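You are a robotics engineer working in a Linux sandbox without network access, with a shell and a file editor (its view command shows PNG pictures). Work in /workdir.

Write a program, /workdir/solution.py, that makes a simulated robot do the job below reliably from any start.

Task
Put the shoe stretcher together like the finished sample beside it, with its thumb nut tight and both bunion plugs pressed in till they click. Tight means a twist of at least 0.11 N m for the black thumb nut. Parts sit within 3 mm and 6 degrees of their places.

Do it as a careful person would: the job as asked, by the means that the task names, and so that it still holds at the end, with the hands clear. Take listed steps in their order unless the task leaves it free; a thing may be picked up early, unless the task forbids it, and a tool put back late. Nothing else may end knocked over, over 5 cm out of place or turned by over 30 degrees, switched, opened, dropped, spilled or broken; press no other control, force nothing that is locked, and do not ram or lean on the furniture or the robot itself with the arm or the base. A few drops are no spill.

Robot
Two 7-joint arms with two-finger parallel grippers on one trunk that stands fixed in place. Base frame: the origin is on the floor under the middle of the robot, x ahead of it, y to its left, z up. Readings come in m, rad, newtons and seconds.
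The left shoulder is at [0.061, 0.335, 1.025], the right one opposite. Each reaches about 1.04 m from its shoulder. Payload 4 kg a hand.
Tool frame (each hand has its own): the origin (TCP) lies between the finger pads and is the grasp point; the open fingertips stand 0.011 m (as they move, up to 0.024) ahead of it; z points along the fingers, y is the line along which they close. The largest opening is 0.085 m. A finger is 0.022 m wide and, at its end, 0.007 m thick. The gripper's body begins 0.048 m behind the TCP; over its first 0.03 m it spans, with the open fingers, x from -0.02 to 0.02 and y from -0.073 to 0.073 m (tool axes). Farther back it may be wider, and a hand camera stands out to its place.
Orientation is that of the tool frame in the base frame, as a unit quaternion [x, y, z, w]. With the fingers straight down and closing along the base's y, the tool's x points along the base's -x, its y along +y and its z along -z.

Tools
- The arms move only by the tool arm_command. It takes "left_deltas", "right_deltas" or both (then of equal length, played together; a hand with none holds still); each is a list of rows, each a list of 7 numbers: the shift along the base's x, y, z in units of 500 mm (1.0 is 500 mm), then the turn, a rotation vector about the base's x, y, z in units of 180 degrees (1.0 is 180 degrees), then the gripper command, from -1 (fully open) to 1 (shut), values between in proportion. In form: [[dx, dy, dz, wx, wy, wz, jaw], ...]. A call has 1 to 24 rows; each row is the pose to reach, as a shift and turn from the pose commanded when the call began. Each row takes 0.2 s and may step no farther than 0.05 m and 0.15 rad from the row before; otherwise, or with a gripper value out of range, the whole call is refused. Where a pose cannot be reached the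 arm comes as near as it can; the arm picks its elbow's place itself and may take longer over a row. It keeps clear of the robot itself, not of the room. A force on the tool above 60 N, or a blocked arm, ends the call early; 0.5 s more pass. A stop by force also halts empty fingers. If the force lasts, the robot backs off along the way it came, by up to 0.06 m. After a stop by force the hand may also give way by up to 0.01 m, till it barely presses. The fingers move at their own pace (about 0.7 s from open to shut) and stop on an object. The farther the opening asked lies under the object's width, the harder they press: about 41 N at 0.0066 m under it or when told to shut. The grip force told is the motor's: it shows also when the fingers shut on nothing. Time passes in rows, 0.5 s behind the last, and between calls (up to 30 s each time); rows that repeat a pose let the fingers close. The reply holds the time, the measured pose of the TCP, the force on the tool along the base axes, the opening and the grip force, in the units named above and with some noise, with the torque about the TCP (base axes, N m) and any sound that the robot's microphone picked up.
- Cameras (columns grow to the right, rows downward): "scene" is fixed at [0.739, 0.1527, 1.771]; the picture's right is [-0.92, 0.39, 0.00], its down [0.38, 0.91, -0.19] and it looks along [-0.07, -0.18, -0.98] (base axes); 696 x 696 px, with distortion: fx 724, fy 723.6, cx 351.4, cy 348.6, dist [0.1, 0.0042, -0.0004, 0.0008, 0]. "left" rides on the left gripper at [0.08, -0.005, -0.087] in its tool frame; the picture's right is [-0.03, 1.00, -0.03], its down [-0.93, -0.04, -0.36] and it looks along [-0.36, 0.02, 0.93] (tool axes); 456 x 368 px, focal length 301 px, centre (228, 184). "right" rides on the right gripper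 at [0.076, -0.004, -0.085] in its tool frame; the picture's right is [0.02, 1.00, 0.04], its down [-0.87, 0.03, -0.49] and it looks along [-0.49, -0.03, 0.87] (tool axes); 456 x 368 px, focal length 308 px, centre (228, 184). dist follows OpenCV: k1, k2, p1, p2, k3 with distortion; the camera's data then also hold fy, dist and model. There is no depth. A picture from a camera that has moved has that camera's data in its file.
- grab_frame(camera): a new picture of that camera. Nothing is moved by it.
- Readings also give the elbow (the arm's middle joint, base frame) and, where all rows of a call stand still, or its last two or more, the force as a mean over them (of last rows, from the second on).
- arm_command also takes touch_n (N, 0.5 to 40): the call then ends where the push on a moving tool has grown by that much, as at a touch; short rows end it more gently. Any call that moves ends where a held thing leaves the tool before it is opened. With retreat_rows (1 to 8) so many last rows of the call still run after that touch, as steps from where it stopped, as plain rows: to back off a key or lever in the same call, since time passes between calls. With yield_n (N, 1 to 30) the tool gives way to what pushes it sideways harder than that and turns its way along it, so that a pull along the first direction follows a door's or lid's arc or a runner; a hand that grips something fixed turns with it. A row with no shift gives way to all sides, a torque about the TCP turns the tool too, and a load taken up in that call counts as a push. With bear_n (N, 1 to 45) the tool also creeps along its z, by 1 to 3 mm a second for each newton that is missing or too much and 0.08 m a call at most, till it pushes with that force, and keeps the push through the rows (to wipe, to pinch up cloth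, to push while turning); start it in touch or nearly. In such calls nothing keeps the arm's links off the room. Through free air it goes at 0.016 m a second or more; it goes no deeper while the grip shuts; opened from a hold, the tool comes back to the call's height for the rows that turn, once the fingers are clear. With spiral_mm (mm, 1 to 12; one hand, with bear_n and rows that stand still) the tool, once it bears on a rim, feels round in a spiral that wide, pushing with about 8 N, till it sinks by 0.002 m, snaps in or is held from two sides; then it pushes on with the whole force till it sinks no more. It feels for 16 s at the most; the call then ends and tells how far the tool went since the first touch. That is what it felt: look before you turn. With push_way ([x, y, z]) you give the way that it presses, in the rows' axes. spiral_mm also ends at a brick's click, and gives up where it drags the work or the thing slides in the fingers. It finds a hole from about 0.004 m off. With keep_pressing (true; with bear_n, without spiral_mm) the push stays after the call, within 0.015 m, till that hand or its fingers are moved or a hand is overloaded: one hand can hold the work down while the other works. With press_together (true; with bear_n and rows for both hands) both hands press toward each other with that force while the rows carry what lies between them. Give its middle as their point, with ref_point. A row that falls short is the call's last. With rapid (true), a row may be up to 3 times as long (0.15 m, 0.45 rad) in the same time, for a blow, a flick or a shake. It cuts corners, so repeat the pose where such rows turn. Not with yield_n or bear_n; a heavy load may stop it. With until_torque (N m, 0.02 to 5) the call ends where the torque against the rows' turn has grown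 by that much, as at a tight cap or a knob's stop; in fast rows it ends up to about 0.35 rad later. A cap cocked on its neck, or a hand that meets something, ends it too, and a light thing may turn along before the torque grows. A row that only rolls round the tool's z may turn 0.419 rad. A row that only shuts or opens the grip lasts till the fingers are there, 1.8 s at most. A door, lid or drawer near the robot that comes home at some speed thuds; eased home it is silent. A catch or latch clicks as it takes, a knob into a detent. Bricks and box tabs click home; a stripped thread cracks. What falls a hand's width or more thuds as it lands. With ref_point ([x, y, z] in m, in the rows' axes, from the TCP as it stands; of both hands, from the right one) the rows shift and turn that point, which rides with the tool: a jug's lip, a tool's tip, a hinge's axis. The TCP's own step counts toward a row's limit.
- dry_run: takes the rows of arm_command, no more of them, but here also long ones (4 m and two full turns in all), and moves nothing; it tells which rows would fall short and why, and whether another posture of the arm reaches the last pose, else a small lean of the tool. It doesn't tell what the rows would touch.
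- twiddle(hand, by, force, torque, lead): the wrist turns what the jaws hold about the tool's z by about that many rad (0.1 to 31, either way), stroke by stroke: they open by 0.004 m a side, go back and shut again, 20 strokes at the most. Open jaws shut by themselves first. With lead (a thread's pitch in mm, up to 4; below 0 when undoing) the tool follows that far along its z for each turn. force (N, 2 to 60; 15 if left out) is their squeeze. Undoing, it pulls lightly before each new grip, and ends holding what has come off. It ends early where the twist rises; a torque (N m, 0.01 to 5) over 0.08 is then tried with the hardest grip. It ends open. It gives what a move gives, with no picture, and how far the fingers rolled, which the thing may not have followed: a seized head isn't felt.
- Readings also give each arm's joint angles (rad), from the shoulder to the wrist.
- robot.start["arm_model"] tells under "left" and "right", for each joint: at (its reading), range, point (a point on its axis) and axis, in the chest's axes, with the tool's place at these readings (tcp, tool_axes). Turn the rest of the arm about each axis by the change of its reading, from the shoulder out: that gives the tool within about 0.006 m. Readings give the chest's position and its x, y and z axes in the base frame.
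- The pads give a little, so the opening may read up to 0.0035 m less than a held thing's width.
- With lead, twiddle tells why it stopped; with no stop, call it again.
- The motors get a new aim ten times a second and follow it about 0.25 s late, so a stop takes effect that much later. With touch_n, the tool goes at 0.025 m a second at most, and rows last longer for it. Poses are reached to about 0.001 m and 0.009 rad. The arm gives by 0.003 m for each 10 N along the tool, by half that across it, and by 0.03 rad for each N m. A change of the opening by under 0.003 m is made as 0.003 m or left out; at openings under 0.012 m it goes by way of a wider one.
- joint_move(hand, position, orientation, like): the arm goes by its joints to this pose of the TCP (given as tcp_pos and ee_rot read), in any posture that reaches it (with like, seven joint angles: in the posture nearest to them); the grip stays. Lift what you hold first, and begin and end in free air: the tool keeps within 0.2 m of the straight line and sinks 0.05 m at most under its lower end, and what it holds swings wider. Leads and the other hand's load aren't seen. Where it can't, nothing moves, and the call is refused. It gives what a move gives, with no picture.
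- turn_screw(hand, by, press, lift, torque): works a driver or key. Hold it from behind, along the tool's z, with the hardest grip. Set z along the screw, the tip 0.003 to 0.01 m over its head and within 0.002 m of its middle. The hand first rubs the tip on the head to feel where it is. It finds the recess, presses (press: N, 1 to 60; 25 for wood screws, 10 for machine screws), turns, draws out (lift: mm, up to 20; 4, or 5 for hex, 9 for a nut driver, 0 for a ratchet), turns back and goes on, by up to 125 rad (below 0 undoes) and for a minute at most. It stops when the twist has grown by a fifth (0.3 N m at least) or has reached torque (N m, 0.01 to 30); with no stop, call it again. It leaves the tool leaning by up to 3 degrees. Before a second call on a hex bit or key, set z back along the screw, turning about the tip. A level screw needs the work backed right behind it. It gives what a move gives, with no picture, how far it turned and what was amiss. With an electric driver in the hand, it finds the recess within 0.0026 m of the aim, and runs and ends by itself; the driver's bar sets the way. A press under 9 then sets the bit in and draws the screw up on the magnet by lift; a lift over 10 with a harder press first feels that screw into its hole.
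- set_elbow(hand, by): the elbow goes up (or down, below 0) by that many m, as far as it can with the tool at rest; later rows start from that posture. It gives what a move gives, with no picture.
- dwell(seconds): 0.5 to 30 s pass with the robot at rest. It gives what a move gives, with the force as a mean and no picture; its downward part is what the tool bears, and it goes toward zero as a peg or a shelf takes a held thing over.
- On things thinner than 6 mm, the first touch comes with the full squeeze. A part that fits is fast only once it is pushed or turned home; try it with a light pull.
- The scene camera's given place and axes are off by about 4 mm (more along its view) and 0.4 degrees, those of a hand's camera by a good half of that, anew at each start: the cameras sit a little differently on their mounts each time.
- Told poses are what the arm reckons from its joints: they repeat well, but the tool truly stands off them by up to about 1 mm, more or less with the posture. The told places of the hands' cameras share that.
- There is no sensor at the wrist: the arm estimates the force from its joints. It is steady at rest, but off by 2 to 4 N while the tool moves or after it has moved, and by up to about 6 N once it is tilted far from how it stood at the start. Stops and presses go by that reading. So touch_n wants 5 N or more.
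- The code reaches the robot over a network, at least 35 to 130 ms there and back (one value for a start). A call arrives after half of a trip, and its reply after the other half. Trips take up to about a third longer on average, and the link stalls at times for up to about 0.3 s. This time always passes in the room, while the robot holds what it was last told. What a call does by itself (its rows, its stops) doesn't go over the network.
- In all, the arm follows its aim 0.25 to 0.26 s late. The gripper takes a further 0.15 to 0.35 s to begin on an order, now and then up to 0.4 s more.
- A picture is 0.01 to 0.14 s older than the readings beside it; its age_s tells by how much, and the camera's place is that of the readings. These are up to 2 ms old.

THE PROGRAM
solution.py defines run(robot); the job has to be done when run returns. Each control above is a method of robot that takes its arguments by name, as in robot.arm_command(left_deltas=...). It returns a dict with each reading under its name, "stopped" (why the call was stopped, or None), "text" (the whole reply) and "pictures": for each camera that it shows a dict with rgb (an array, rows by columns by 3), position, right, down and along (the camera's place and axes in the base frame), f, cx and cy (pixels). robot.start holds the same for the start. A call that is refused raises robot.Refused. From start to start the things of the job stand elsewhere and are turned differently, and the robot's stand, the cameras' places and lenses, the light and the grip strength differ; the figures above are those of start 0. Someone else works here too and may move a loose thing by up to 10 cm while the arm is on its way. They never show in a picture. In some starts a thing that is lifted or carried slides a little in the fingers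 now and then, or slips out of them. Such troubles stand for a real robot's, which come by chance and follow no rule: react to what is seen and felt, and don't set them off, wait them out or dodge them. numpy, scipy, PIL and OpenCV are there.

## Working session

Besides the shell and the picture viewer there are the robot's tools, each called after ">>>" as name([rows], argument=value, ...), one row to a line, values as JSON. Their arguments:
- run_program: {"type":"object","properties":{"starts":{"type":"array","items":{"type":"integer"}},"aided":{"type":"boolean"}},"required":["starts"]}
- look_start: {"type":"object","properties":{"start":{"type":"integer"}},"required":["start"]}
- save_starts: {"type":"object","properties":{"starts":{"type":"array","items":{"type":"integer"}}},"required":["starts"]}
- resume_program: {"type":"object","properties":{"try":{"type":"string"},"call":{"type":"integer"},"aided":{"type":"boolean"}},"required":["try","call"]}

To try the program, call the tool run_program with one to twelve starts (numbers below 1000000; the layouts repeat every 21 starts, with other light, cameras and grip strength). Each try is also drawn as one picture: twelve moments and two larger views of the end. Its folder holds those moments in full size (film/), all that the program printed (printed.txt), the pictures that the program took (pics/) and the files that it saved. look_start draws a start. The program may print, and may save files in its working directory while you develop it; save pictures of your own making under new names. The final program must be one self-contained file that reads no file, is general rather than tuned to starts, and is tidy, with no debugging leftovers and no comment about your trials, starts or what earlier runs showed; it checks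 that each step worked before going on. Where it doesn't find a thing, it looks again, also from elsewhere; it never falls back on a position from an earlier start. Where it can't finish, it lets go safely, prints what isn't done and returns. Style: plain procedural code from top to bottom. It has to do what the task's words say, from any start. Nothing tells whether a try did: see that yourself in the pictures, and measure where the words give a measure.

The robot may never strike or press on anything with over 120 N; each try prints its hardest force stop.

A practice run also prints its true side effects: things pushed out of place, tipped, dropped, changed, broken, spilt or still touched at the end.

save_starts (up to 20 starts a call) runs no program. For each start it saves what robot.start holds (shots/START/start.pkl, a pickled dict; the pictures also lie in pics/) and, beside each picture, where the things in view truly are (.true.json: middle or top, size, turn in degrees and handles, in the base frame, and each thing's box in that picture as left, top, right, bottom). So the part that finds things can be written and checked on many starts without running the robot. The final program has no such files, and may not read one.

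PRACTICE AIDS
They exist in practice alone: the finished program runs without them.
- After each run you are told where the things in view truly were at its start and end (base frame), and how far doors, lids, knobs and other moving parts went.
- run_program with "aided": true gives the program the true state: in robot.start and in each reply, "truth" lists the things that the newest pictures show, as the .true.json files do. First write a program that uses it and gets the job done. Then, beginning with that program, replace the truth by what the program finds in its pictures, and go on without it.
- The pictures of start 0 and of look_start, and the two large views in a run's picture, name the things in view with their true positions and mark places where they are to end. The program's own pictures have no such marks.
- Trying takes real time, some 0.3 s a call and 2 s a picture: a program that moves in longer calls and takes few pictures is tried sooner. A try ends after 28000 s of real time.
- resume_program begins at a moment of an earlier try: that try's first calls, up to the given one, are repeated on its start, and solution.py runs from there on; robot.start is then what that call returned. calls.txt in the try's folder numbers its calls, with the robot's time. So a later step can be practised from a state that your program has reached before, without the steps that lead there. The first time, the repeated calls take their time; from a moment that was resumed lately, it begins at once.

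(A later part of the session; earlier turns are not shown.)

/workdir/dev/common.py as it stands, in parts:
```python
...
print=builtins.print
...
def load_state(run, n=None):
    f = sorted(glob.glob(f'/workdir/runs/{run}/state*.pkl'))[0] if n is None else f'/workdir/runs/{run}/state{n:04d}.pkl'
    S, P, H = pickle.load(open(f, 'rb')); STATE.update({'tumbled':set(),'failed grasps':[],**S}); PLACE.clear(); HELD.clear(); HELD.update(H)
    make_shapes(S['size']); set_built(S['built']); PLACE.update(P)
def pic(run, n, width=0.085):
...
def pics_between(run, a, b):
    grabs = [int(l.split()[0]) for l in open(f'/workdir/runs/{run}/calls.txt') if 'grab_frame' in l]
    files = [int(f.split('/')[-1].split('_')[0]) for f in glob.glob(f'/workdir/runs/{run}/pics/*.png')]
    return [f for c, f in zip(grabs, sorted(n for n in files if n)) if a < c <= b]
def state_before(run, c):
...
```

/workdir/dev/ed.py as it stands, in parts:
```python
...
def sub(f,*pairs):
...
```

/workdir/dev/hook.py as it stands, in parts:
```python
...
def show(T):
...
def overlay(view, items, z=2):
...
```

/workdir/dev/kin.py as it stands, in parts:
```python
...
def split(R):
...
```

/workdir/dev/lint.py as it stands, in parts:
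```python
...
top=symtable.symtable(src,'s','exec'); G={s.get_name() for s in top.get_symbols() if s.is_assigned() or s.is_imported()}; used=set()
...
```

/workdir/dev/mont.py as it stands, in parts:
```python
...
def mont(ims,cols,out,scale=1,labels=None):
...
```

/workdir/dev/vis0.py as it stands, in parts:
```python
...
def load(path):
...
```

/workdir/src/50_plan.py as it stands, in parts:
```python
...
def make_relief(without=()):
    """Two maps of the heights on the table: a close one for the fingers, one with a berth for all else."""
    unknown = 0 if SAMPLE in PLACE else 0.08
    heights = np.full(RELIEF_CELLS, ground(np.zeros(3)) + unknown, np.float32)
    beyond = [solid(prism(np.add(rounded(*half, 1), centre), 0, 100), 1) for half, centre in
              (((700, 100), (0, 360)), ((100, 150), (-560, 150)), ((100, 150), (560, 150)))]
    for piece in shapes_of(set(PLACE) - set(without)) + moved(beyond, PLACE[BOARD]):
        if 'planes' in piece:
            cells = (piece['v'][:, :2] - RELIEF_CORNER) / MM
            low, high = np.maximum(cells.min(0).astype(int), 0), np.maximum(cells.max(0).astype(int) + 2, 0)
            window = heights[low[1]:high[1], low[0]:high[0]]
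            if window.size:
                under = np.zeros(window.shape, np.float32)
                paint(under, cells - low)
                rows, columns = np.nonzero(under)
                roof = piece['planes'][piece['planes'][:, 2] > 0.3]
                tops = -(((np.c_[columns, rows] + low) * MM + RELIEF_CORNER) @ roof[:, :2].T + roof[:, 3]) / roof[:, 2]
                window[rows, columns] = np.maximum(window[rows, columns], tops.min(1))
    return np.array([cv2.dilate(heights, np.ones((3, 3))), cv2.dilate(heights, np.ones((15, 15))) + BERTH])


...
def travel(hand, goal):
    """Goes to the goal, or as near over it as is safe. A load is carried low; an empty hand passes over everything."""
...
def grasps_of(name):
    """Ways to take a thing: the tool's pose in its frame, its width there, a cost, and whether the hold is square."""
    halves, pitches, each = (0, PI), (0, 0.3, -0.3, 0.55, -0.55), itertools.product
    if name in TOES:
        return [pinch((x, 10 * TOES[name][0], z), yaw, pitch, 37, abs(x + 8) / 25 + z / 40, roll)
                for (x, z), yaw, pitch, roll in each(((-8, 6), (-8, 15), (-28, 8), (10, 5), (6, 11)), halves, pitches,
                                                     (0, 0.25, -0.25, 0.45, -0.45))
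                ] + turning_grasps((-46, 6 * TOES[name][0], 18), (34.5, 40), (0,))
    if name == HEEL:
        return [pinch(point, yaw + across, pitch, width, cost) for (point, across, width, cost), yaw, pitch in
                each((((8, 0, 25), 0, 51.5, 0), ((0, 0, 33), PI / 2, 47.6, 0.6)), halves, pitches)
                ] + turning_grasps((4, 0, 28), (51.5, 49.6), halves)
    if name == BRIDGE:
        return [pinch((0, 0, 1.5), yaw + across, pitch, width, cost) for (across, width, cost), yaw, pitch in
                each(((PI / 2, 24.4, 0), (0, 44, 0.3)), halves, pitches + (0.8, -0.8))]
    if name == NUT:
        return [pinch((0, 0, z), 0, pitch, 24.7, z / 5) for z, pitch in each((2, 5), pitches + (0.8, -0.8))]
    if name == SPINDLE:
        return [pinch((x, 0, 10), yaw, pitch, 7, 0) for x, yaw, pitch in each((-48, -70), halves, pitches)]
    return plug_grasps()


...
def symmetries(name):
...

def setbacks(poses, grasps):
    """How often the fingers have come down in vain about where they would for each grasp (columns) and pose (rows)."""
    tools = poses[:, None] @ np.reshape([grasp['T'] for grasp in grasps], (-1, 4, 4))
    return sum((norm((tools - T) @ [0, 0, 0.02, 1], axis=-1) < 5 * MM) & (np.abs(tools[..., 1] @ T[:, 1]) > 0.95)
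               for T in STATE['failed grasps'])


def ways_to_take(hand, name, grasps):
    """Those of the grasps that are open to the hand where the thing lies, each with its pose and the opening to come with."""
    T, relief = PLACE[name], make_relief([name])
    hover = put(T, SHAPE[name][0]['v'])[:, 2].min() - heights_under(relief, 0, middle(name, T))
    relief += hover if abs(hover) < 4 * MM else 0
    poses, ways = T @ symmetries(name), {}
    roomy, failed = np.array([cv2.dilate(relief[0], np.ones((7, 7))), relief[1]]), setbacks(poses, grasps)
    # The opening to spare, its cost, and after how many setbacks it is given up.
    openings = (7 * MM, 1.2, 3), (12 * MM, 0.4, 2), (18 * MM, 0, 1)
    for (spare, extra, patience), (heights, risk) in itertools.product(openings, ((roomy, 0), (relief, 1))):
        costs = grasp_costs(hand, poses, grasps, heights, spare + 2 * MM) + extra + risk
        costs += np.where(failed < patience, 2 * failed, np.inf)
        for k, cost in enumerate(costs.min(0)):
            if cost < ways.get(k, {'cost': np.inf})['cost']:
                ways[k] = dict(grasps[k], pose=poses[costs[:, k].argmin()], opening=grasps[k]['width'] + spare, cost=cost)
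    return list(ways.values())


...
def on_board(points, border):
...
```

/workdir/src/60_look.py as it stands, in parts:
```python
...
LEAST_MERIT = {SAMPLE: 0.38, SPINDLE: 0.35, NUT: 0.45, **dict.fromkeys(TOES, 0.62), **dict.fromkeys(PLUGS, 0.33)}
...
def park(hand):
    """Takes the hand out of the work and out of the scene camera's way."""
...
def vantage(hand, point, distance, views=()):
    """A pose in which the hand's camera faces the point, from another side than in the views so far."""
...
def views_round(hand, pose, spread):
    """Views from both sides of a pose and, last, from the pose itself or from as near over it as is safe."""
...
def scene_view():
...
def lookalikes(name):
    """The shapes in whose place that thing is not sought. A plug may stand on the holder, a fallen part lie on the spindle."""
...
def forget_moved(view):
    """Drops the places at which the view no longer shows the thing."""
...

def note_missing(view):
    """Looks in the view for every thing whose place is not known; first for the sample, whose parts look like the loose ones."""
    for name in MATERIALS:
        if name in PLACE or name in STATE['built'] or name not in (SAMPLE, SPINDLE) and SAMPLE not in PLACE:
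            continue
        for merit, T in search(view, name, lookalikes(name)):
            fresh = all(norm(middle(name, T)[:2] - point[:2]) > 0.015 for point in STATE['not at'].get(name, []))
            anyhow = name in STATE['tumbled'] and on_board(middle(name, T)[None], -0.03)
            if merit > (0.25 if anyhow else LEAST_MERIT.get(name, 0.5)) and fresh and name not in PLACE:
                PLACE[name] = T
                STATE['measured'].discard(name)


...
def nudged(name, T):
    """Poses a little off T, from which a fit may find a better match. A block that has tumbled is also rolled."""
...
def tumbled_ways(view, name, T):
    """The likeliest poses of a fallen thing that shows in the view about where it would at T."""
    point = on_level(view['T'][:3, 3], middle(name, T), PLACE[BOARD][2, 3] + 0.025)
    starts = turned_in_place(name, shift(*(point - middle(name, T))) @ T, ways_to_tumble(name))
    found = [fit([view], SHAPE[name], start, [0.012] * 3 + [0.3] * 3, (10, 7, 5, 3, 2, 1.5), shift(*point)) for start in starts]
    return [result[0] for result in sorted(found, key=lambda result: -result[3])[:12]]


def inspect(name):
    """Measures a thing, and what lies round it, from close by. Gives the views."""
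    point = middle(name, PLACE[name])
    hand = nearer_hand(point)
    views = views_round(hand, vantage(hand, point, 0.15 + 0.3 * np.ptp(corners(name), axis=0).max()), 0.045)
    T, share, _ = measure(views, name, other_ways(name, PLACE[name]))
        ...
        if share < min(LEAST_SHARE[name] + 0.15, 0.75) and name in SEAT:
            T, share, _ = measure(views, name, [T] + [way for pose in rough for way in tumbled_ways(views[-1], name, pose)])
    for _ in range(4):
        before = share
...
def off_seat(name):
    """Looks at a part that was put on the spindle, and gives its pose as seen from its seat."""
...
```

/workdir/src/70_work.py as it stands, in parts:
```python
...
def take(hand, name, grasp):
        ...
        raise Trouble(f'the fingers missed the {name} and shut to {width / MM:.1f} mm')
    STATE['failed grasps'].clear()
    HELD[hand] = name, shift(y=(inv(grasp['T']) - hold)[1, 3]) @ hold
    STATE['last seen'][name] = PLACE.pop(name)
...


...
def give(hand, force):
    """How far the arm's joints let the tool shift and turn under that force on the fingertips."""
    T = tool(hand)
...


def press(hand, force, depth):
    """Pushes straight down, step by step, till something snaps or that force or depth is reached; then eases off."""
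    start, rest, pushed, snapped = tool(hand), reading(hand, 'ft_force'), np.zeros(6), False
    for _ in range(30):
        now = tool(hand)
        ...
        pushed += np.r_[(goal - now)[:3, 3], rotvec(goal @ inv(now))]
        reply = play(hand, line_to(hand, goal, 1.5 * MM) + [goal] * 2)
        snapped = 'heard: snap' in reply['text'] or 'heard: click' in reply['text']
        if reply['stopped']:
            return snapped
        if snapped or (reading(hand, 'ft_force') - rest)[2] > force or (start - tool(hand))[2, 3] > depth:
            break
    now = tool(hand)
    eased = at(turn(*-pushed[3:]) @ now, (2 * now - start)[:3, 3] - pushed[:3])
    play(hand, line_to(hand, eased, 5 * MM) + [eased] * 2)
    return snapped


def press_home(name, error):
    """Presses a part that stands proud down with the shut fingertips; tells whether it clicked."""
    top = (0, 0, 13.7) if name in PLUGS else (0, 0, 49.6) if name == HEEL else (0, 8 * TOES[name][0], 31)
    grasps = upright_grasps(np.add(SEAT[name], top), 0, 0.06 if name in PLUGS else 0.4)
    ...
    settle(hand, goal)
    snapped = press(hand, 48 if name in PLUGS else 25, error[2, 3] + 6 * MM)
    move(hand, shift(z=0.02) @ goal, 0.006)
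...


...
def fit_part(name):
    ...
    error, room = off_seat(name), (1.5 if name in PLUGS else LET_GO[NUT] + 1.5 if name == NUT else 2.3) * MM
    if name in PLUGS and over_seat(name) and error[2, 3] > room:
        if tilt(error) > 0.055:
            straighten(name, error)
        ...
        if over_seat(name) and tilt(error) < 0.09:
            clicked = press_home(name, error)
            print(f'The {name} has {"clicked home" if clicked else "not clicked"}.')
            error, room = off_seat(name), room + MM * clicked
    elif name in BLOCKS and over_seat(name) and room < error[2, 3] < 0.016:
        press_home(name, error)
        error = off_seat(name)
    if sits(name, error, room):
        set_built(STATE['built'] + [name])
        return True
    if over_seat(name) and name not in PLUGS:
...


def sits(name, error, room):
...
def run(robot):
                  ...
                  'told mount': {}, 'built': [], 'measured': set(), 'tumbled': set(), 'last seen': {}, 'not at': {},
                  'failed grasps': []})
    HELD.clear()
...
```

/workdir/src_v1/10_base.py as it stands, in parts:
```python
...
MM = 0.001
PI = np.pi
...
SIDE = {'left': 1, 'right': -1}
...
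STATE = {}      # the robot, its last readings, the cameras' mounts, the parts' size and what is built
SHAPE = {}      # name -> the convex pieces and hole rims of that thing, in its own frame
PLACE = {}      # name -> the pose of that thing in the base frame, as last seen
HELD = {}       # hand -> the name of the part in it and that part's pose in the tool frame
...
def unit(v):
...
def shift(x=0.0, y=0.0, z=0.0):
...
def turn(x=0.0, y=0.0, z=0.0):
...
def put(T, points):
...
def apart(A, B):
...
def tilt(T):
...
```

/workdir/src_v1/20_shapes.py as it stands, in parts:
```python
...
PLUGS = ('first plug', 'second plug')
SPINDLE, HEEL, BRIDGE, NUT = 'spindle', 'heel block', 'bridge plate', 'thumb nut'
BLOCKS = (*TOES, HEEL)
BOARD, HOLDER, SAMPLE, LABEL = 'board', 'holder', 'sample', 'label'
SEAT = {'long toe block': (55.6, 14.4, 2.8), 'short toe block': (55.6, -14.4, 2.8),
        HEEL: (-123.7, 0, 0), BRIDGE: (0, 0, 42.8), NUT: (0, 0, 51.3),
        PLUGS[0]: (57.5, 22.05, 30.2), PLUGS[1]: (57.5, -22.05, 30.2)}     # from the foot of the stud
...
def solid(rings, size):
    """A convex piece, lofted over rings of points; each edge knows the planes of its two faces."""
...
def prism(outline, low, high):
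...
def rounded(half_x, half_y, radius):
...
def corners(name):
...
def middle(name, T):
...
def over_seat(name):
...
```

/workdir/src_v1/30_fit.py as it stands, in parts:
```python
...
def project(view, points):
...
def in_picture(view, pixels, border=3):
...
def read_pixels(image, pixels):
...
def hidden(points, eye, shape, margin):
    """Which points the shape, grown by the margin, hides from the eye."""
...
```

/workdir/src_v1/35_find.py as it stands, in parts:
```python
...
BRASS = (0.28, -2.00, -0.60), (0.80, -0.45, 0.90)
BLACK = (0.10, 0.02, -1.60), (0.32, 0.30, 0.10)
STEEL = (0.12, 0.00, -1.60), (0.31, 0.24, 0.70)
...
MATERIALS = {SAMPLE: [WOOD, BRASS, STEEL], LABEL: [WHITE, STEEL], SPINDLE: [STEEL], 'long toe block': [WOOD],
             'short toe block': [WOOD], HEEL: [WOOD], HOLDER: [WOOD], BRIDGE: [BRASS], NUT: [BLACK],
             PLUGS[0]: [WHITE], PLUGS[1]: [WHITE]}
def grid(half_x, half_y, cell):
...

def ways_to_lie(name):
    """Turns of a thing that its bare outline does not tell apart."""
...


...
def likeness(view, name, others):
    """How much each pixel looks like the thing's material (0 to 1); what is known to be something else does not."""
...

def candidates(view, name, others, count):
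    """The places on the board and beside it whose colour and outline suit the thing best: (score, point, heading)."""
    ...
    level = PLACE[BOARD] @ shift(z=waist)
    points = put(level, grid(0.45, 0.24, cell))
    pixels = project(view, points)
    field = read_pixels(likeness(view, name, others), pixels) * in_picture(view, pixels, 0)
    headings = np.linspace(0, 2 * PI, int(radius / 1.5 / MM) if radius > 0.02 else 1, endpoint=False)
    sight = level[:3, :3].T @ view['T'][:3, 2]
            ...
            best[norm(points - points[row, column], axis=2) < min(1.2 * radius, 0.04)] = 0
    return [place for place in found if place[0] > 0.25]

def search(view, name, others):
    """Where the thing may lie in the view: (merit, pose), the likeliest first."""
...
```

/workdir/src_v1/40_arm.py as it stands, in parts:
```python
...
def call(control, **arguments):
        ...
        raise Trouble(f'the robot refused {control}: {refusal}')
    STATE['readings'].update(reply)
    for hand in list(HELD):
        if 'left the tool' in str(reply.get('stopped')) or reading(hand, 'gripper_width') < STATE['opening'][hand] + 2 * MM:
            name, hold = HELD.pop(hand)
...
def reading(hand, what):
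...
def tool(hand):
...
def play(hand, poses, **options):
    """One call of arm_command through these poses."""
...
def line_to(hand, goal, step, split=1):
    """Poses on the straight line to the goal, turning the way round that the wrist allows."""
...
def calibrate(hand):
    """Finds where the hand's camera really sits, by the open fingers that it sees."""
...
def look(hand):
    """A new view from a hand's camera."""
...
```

```bash
cd /workdir; cat >> dev/common.py <<'E'
def mounts_from(s):
    st = pickle.load(open(f'/workdir/shots/{s}/start.pkl', 'rb')); STATE['readings'] = st
    class R: start = st
    STATE['robot'] = R; g = globals(); keep = g['call']; g['call'] = lambda c, **a: st
    for hand in SIDE: calibrate(hand)
    g['call'] = keep
E
sed -n '/^def match_edges/,$p' src/30_fit.py
```

```text
def match_edges(view, shape, T, reach):
    """The shape's visible edge points, their normals in the picture, and the edges found near them."""
    eye = view['T'][:3, 3]
    points, ways = outline_points(shape, put(inv(T), eye), min(2.5 * apart(T, view['T']) / view['f'], 2 * MM))
    points = put(T, points)
    pixels = project(view, points)
    seen = in_picture(view, pixels) & ~hidden(points, eye, view['cover'], MM)
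    if seen.sum() < 8:
        return None
    points, pixels = points[seen], pixels[seen]
    along = project(view, points + 1e-3 * ways[seen] @ T[:3, :3].T) - pixels
    normals = along[:, ::-1] * [1, -1] / (norm(along, axis=1, keepdims=True) + 1e-15)
    return (points, normals) + nearest_edges(view, pixels, normals, reach)


def fit(views, shape, start, leeway, reaches=(6, 4, 3, 2, 1.5, 1), frame=None, growth=1e-6):
    """Moves a shape from its start till its edges lie on those in the views.

    leeway: how far it is likely to be off along and about the axes of the frame (the base's axes at the
    shape's origin, if none is given); growth: how far its size is.
    Gives the pose, the share of its edges that the views bear out, the factor on its size, and how much speaks for it all.
    """
    frame = shift(*start[:3, 3]) if frame is None else frame
    stiffness = 1 / (np.r_[leeway, growth] + 1e-7) ** 2
    x, share = np.zeros(7), 0.0
    for reach in reaches:
        change = pose_change(frame, x)
        nudges = [pose_change(frame, x + 1e-6 * axis) @ inv(change) for axis in np.eye(7)]
        rows = []
        for view in views:
            match = match_edges(view, shape, change @ start, reach)
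            if match:
                points, normals, offset, clarity = match
                drift = project(view, np.array([put(nudge, points) for nudge in nudges])) - project(view, points)
                rows.append(np.c_[np.sum(drift * normals, 2).T / 1e-6, -offset, clarity])
        if not rows:
            return start, 0.0, 1.0, 0.0
        rows = np.vstack(rows)
        slopes, miss, clarity = rows[:, :7], rows[:, 7], rows[:, 8]
        for _ in range(3):
            weight = clarity / (1 + (miss / (0.4 * reach)) ** 2) / 4
            step = -np.linalg.solve(slopes.T @ (slopes * weight[:, None]) + np.diag(stiffness),
                                    slopes.T @ (weight * miss) + stiffness * x)
            x, miss = x + step, miss + slopes @ step
        share = np.mean(clarity * (np.abs(miss) < 1))
    return pose_change(frame, np.r_[x[:6], 0]) @ start, share, 1 + x[6], share ** 2 * len(rows)


def best_fit(views, shape, starts, *arguments, **options):
    return max((fit(views, shape, start, *arguments, **options) for start in starts), key=lambda found: found[3])[:3]


def pose_change(frame, x):
    return frame @ shift(*x[:3]) @ turn(*x[3:6]) @ np.diag([1 + x[6]] * 3 + [1]) @ inv(frame)
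```

```bash
cd /workdir; cat > /tmp/t.py <<'E'
exec(open('/workdir/dev/common.py').read())
state_before('032_start300025',192); mounts_from(511012); run='033_start511012'
STATE['tumbled'].add(BRIDGE); PLACE.pop(BRIDGE)
PLACE[SPINDLE]=shift(.668,-.104,PLACE[SPINDLE][2,3])@turn(z=np.radians(-88))@shift(.0617*STATE['size'])
vs=[pic(run,n) for n in (377,379,381)]
true=shift(.63,-.052,.75)@turn(z=np.radians(7))@turn(y=PI/2)@shift(z=-.004)
T,sh,_=measure(vs,BRIDGE,[true]+nudged(BRIDGE,true)); print('from truth',show(T),sh)
ims=[overlay(v,[(SHAPE[BRIDGE],T)])[80:400,250:650] for v in vs[2:]]
for n in (350,353,381):
    v=pic(run,n); r=search(v,BRIDGE,lookalikes(BRIDGE)); print(n,[(round(m,2),show(P)) for m,P in r])
    if n==350: r0=r
PLACE[BRIDGE]=[P for m,P in search(pic(run,353),BRIDGE,lookalikes(BRIDGE)) if apart(P,true)<.05][0]
nearer_hand=lambda p:'right'; vantage=lambda *a:None; views_round=lambda *a:vs
_m=measure
def measure(v,n,s):
    r=_m(v,n,s); print(len(s),show(r[0]),round(r[1],2)); ims.append(overlay(vs[2],[(SHAPE[BRIDGE],r[0])])[80:400,250:650]); return r
try: inspect(BRIDGE)
except Trouble as t: print(t)
ims.append(cv2.resize(np.dstack([likeness(vs[2],BRIDGE,lookalikes(BRIDGE))*255]*3).astype(np.uint8),None,fx=2,fy=2)[80:400,250:650])
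mont(ims,4,'/workdir/v/a.png',0.9)
E
python /tmp/t.py
```

```text
from truth [626.1 -50.6 750.3] r[ 12.4  88.5 -10.7] 0.8441221125334142
350 [(np.float64(0.17), '[637.8 -56.5 737.6] r[  0.    0.  136.2]')]
353 [(np.float64(0.21), '[645.4 -55.7 737.6] r[ -0.    0.  -50.5]')]
381 []
2 [642.3 -56.8 741.5] r[  1.6  -3.6 -55.3] 0.2
1 [639.3 -58.4 743.4] r[  4.8  -7.5 -58. ] 0.26
1 [639.3 -58.5 743.2] r[  4.8  -8.4 -57.9] 0.26
10 [638.9 -57.8 744. ] r[  5.7 -10.1 -51.4] 0.26
the bridge plate is not where it seemed to be
```

View /workdir/v/a.png

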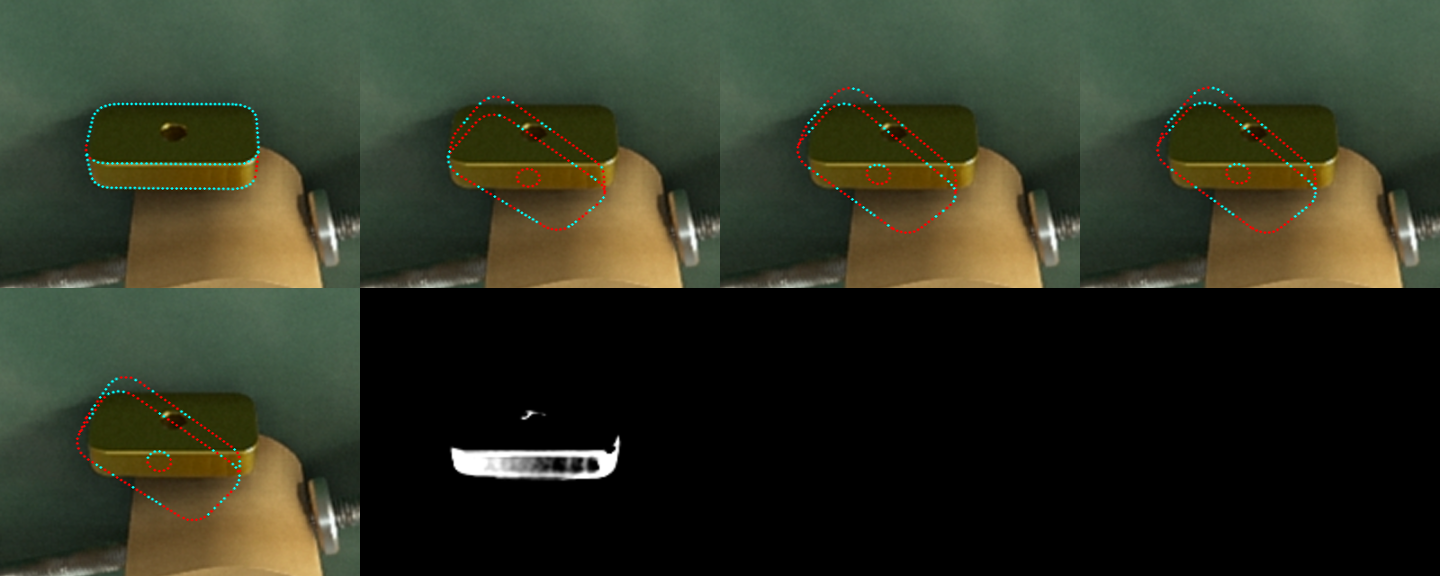

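```bash
cd /workdir; cat > /tmp/t2.py <<'E'
exec(open('/workdir/dev/common.py').read())
state_before('032_start300025',192); mounts_from(511012); v=pic('033_start511012',381)
print('board',np.median(v['tint'][20:60,150:300].reshape(-1,3),0),'face',np.median(v['tint'][105:120,185:205].reshape(-1,3),0))
L=open('runs/031_start300015/dev.txt').read(); b=int(re.search(r'fit_part\(first plug\) #(\d+)',L).group(1))
state_before('031_start300015',b); mounts_from(511002); run='033_start511002'
name=PLUGS[0]; PLACE[PLUGS[1]]=min((PLACE[p] for p in PLUGS),key=lambda T:abs(T[1,3]+.074)); PLACE.pop(name); STATE['tumbled'].add(name)
src=open('src/35_find.py').read(); exec(src[src.index('def candidates'):].replace('grid(0.45, 0.24','grid(0.7, 0.3'))
ns=sorted(int(f.split('/')[-1][:3]) for f in glob.glob(f'runs/{run}/pics/*t.png')); ims=[];labs=[];seen=[]
for n in [n for n in ns if n>560]:
    v=pic(run,n); true=np.array([.842,-.626,.724]); vis=bool(in_picture(v,project(v,true)))
    r=[(m,middle(name,T)) for m,T in search(v,name,lookalikes(name)) if m>0.25]
    if vis: print(n,'visible',round(norm(v['T'][:3,3]-true),2),[round(float(m),2) for m,p in r if norm(p-true)<.03],end='; ')
    for m,p in r:
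        if all(norm(p-q)>.02 for q in seen):
            seen.append(p); u=project(v,p); ims.append(cv2.resize(cv2.getRectSubPix(v['rgb'],(70,70),tuple(map(float,u))),None,fx=2,fy=2)); q=put(inv(PLACE[BOARD]),p); labs.append(f'{m:.2f} {q[0]:.2f} {q[1]:.2f}')
mont(ims[:30],10,'v/a.png',1,labs[:30]); print(len(ims))
E
python /tmp/t2.py
```

```text
board [-0.2763 -0.2167  4.5133] face [-0.0909 -1.3157  3.5636]
571 visible 0.46 []; 608 visible 0.46 []; 616 visible 0.67 [0.64, 0.49, 0.49, 0.35]; 619 visible 0.57 [0.57, 0.46, 0.37, 0.35, 0.32]; 640 visible 0.46 []; 677 visible 0.46 [0.26, 0.26]; 685 visible 0.66 [0.66, 0.56, 0.46, 0.37, 0.25]; 687 visible 0.57 [0.62, 0.43, 0.37, 0.31, 0.29]; 708 visible 0.46 []; 745 visible 0.46 []; 818 visible 0.46 [0.34]; 37
```

View /workdir/v/a.png

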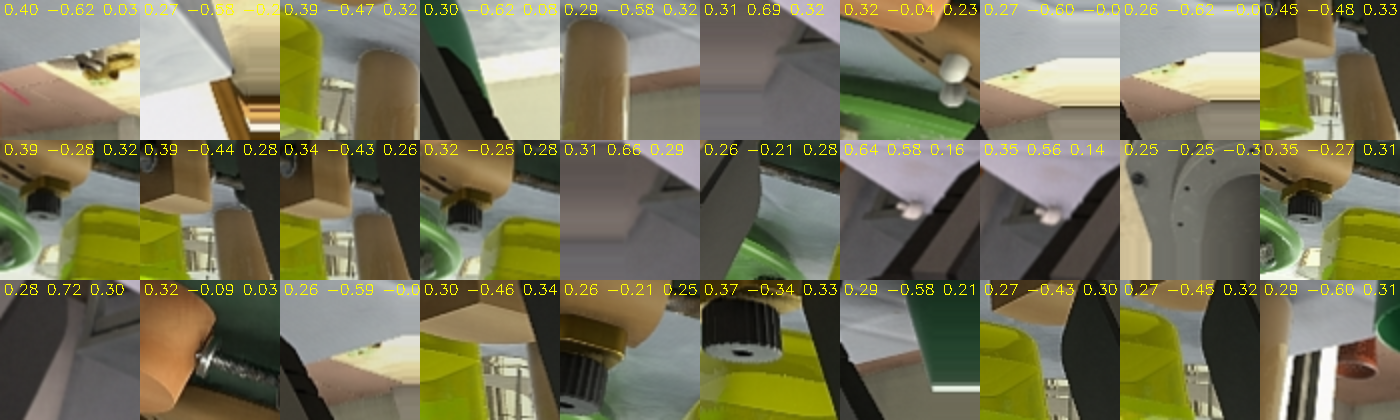

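```bash
cd /workdir; cat > /tmp/t3.py <<'E'
exec(open('/workdir/dev/common.py').read())
import os
ims=[];labs=[];done=set()
for d in sorted(glob.glob('runs/03[01]_*')):
    run=os.path.basename(d); lay=int(run[9:])%21
    if lay in done: continue
    done.add(lay); load_state(run); B=PLACE[BOARD]
    P=put(B@shift(z=-.0115),grid(0.75,0.38,0.004)+[0,.1,0])[::-1]; out=np.zeros(P.shape,np.uint8); best=np.zeros(P.shape[:2])
    for f in glob.glob(d+'/pics/*.png'):
        n=int(f.split('/')[-1][:3])
        if n==0 or n%2 and 'scene' not in f: continue
        v=pic(run,n); u=project(v,P); w=in_picture(v,u)*-unit(P-v['T'][:3,3])[...,2]*((P-v['T'][:3,3])@v['T'][:3,2]>0)
        w=w*2 if 'scene' in f else w*(u[...,1]<235)
        m=w>best; out[m]=read_pixels(v['rgb'],u)[m]; best[m]=w[m]
    for x in (-.46,.46): cv2.line(out,(int((x+.75)/.004),0),(int((x+.75)/.004),int(.48/.004)),(255,0,0))
    ims.append(out); labs.append(str(lay))
mont(ims[:20],4,'v/a.png',1,labs[:20])
E
python /tmp/t3.py
```

```text
(no output)
```

View /workdir/v/a.png

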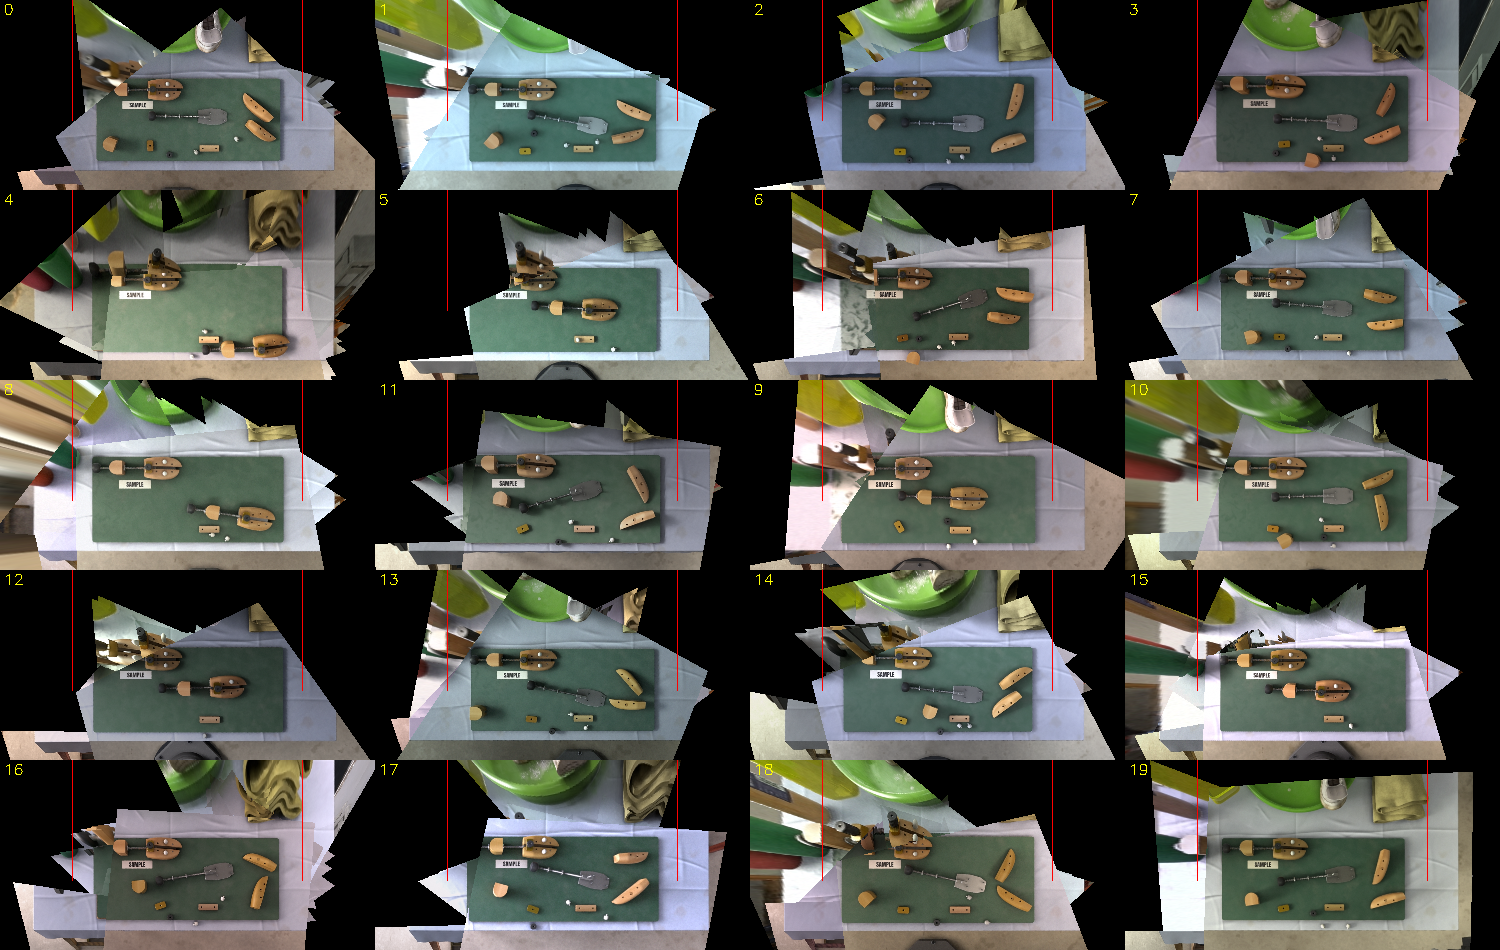

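```bash
cd /workdir; grep -n "^def rim" -A12 src/20_shapes.py; grep -n "^def outline_points" -A22 src/30_fit.py; cat > /tmp/e.py <<'E'
exec(open('dev/ed.py').read())
sub('35', '''BLACK = (0.10''', '''MIRRORING_BRASS = (0.08, -2.00, -1.40), (0.45, -0.70, 0.00)     # upright brass shows the green of the board
BLACK = (0.10''', "BRIDGE: [BRASS], NUT", "BRIDGE: [BRASS, MIRRORING_BRASS], NUT",
'''    if name == NUT:
        return [turn()] + [turn(z=a) @ turn(y=0.7) for a in np.arange(6) * PI / 3]
    count = 8''', '''    standing = [turn(z=a) @ turn(y=PI / 2) for a in np.arange(6) * PI / 6 if name in STATE['tumbled']]
    if name == NUT:
        return [turn()] + [turn(z=a) @ turn(y=0.7) for a in np.arange(6) * PI / 3] + standing
    if name == BRIDGE:
        return [turn()] + standing + [T @ turn(z=PI / 2) for T in standing]
    count = 8''',
'''def ways_to_lie(name):''', '''def may_have_rolled(name):
    return name in STATE['tumbled'] and name in PLUGS + (NUT,)


def ways_to_lie(name):''',
'''    points = put(level, grid(0.45, 0.24, cell))
    pixels = project(view, points)
    field = read_pixels(likeness(view, name, others), pixels) * in_picture(view, pixels, 0)
''', '''    points = put(level, grid(0.63, 0.28, cell) if may_have_rolled(name) else grid(0.45, 0.24, cell))
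    pixels, steep = project(view, points), unit(view['T'][:3, 3] - points)[..., 2] > 0.5 * may_have_rolled(name)
    field = read_pixels(likeness(view, name, others), pixels) * in_picture(view, pixels, 0) * steep
''', "if place[0] > 0.25]", "if place[0] > (0.15 if name in STATE['tumbled'] else 0.25)]")
sub('50', '''    beyond = [solid(prism(np.add(rounded(*half, 1), centre), 0, 100), 1) for half, centre in
              (((700, 100), (0, 360)), ((100, 150), (-560, 150)), ((100, 150), (560, 150)))]
''', '''    # Other things may stand behind the board, and at those ends of the table that have not been seen bare.
    beyond = [solid(prism(np.add(rounded(700, 100, 1), (0, 360)), 0, 100), 1)]
    beyond += [solid(prism(np.add(rounded(100, 150, 1), (560 * end, 150)), 0, 200), 1) for end in {1, -1} - STATE['bare ends']]
''', '''    poses, ways = T @ symmetries(name), {}
''', '''    poses, ways = T @ symmetries(name), {}
    if name in (BRIDGE, NUT) and tilt(T) > 1:
        poses = np.vstack([poses, poses @ upside_down(name)])
''', '''def setbacks(''', '''def upside_down(name):
    """The turn that puts a flat part's other face on top."""
    return shift(z=corners(name)[:, 2].max()) @ turn(x=PI)


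def setbacks(''')
sub('60', ('def note_missing(', 'def measure('), '''def note_bare_ends(view):
    """Notes each end of the table that shows in one plain colour, and so has nothing on it."""
    for end in (1, -1):
        points = put(PLACE[BOARD], grid(0.05, 0.1, 0.01).reshape(-1, 3) + [0.51 * end, 0.11, -0.012])
        seen = in_picture(view, project(view, points)) & ~hidden(points, view['T'][:3, 3], view['cover'], MM)
        tint = read_pixels(view['tint'], project(view, points[None]))[0, seen]
        if seen.mean() > 0.75 and np.mean(norm((tint - np.median(tint, 0)) * [1, 1, 0.2], axis=1) < 0.1) > 0.93:
            STATE['bare ends'].add(end)


def note_missing(view):
    """Looks in the view for every thing whose place is not known; first for the sample, whose parts look like the loose ones.

    Gives the doubtful sightings of fallen parts: (merit, name, pose).
    """
    doubtful = []
    for name in MATERIALS:
        if name in PLACE or name in STATE['built'] or name not in (SAMPLE, SPINDLE) and SAMPLE not in PLACE:
            continue
        for merit, T in search(view, name, lookalikes(name)):
            if name in PLACE or any(norm(middle(name, T)[:2] - point[:2]) < 0.015 for point in STATE['not at'].get(name, [])):
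                continue
            fallen, near = name in STATE['tumbled'], on_board(middle(name, T)[None], -0.03)
            if merit > (0.5 if may_have_rolled(name) else 0.25 if fallen and near else LEAST_MERIT.get(name, 0.5)):
                PLACE[name] = T
                STATE['measured'].discard(name)
            elif fallen and name in SEAT and merit > (0.22 if may_have_rolled(name) or not near else 0.1):
                doubtful.append((merit + 0.08 * near, name, T))
    return doubtful


def find(*wanted):
    """Brings the things' places up to date, and searches the table with the hands' cameras for wanted ones."""
    for hand in SIDE:
        park(hand)
    view = scene_view()
    forget_moved(view)
    note_bare_ends(view)
    doubtful = note_missing(view)
    spots = list(put(PLACE[BOARD], [(x, y, 0) for y in (0.07, -0.12) for x in (-0.2, -0.33, 0, 0.17, 0.33)]))
    spots.sort(key=lambda spot: bool(in_picture(view, project(view, spot), 90)))
    spots[:0] = [middle(name, STATE['last seen'][name]) for name in wanted if name not in PLACE and name in STATE['last seen']]
    if any(may_have_rolled(name) for name in wanted):
        spots += list(put(PLACE[BOARD], [(0.47, 0.1, 0), (0.47, -0.1, 0), (-0.47, -0.1, 0), (0.25, 0.19, 0), (0, 0.19, 0)]))
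    for spot in spots:
        missing = [name for name in wanted if name not in PLACE]
        if not missing:
            return
        hand = nearer_hand(spot)
        travel(hand, vantage(hand, spot, 0.26 if set(missing) <= set(PLUGS) else 0.36))
        doubtful += note_missing(look(hand))
    for _, name, T in sorted(doubtful, key=lambda sighting: -sighting[0]):
        if name in wanted:
            PLACE.setdefault(name, T)
    if not set(wanted) <= set(PLACE):
        STATE['not at'].clear()


''', '''    hand = nearer_hand(point)
    views = views_round(hand, vantage(hand, point, 0.15 +''', '''    hand, along = nearer_hand(point), put(inv(PLACE[BOARD]), point)[0]
    if abs(along) > 0.38 and np.sign(along) not in STATE['bare ends']:
        travel(hand, vantage(hand, put(PLACE[BOARD], [0.5 * np.sign(along), 0.1, 0]), 0.42))
        note_bare_ends(look(hand))
    views = views_round(hand, vantage(hand, point, 0.15 +''',
'''            T, share, _ = measure(views, name, [T] + [way for pose in rough for way in tumbled_ways(views[-1], name, pose)])
''', '''            rough.append(PLACE[name])
            T, share, _ = measure(views, name, [T] + [way for pose in rough for way in tumbled_ways(views[-1], name, pose)])
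''', "PLACE[BOARD][2, 3] + 0.025)", "PLACE[BOARD][2, 3] + (0.025 if name in BLOCKS else 0.016))")
sub('40', '''    STATE['readings'].update(reply)
''', '''    STATE['readings'].update(reply)
    STATE['clicked'] |= 'heard: snap' in reply['text'] or 'heard: click' in reply['text']
''')
sub('70', "'failed grasps': []})", "'failed grasps': [], 'bare ends': set(), 'clicked': False})",
'''    STATE['failed grasps'].clear()
    HELD[hand]''', '''    STATE.update({'failed grasps': [], 'clicked': False})
    HELD[hand]''',
'''    start, rest, pushed, snapped = tool(hand), reading(hand, 'ft_force'), np.zeros(6), False
''', '''    start, rest, pushed, STATE['clicked'] = tool(hand), reading(hand, 'ft_force'), np.zeros(6), False
''', '''        reply = play(hand, line_to(hand, goal, 1.5 * MM) + [goal] * 2)
        snapped = 'heard: snap' in reply['text'] or 'heard: click' in reply['text']
        if reply['stopped']:
            return snapped
        if snapped or''', '''        if play(hand, line_to(hand, goal, 1.5 * MM) + [goal] * 2)['stopped']:
            return
        if STATE['clicked'] or''', '''[eased] * 2)
    return snapped
''', '''[eased] * 2)
''', "fingertips; tells whether it clicked.", "fingertips.", '''    snapped = press(hand''', '''    press(hand''', '''0.006)
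    return snapped
''', '''0.006)
''', '''    if name in PLUGS and over_seat(name) and error[2, 3] > room:
        if tilt(error) > 0.055:''', '''    if name in PLUGS and over_seat(name) and (error[2, 3] > room or not STATE['clicked']):
        if tilt(error) > 0.055 and error[2, 3] > room:''', '''            clicked = press_home(name, error)
            print(f'The {name} has {"clicked home" if clicked else "not clicked"}.')
            error, room = off_seat(name), room + MM * clicked
''', '''            press_home(name, error)
            error, room = off_seat(name), room + MM * STATE['clicked']
''', '''    if sits(name, error, room):
''', '''    if sits(name, error, room):
        print(f'The {name} {"has clicked home" if name in PLUGS and STATE["clicked"] else "is in its place"}.')
''')
E
python /tmp/e.py; sed -i "s/'failed grasps':\[\],/'failed grasps':[],'bare ends':set(),'clicked':False,/" dev/common.py; ./mk.sh; python dev/lint.py
```

```text
45:def rim(points, size):
46-    """The edge of a hole, counter-clockwise as seen from outside."""
47-    v = np.asarray(points, float) * size * MM
48-    return dict(v=v, a=v, b=np.roll(v, -1, 0), facing=unit(np.cross(v, np.roll(v, -1, 0)).sum(0)))
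49-
50-
51-def hole(x, y, z, radius, slope=0.0):
52-    c = circle(radius, 16)
53-    return np.c_[c + [x, y], z + slope * c[:, 0]]
54-
55-
56-def prism(outline, low, high):
57-    return np.array([[(x, y, z) for x, y in outline] for z in (low, high)])
63:def outline_points(shape, eye, gap):
64-    """Points along the edges of a shape that the eye sees, and the edges' directions."""
65-    points, ways = [np.zeros((0, 3))], [np.zeros((0, 3))]
66-    for piece in shape:
67-        sight = unit(eye - piece['v'].mean(0))
68-        if 'planes' in piece:
69-            front = np.sum(piece['normals'] * (eye - piece['a']), 2) > 0
70-            shown = (front[0] != front[1]) | (front[0] & piece['sharp'])
71-        else:
72-            shown = np.full(len(piece['a']), sight @ piece['facing'] > 0.35)
73-        if shown.any():
74-            start, way = piece['a'][shown], (piece['b'] - piece['a'])[shown]
75-            length = norm(np.cross(way, sight), axis=1) + 1e-9
76-            end = np.cumsum(length)
77-            along = np.arange(gap / 2, end[-1], gap)
78-            k = np.searchsorted(end, along)
79-            found = start[k] + way[k] * (1 - (end[k] - along) / length[k])[:, None]
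80-            others = [other for other in shape if other is not piece]
81-            seen = ~hidden(found, eye, others, -0.15 * MM if 'planes' in piece else -1.5 * MM)
82-            points.append(found[seen])
83-            ways.append(way[k][seen])
84-    return np.vstack(points), np.vstack(ways)
85-
unused set()
long lines []
```

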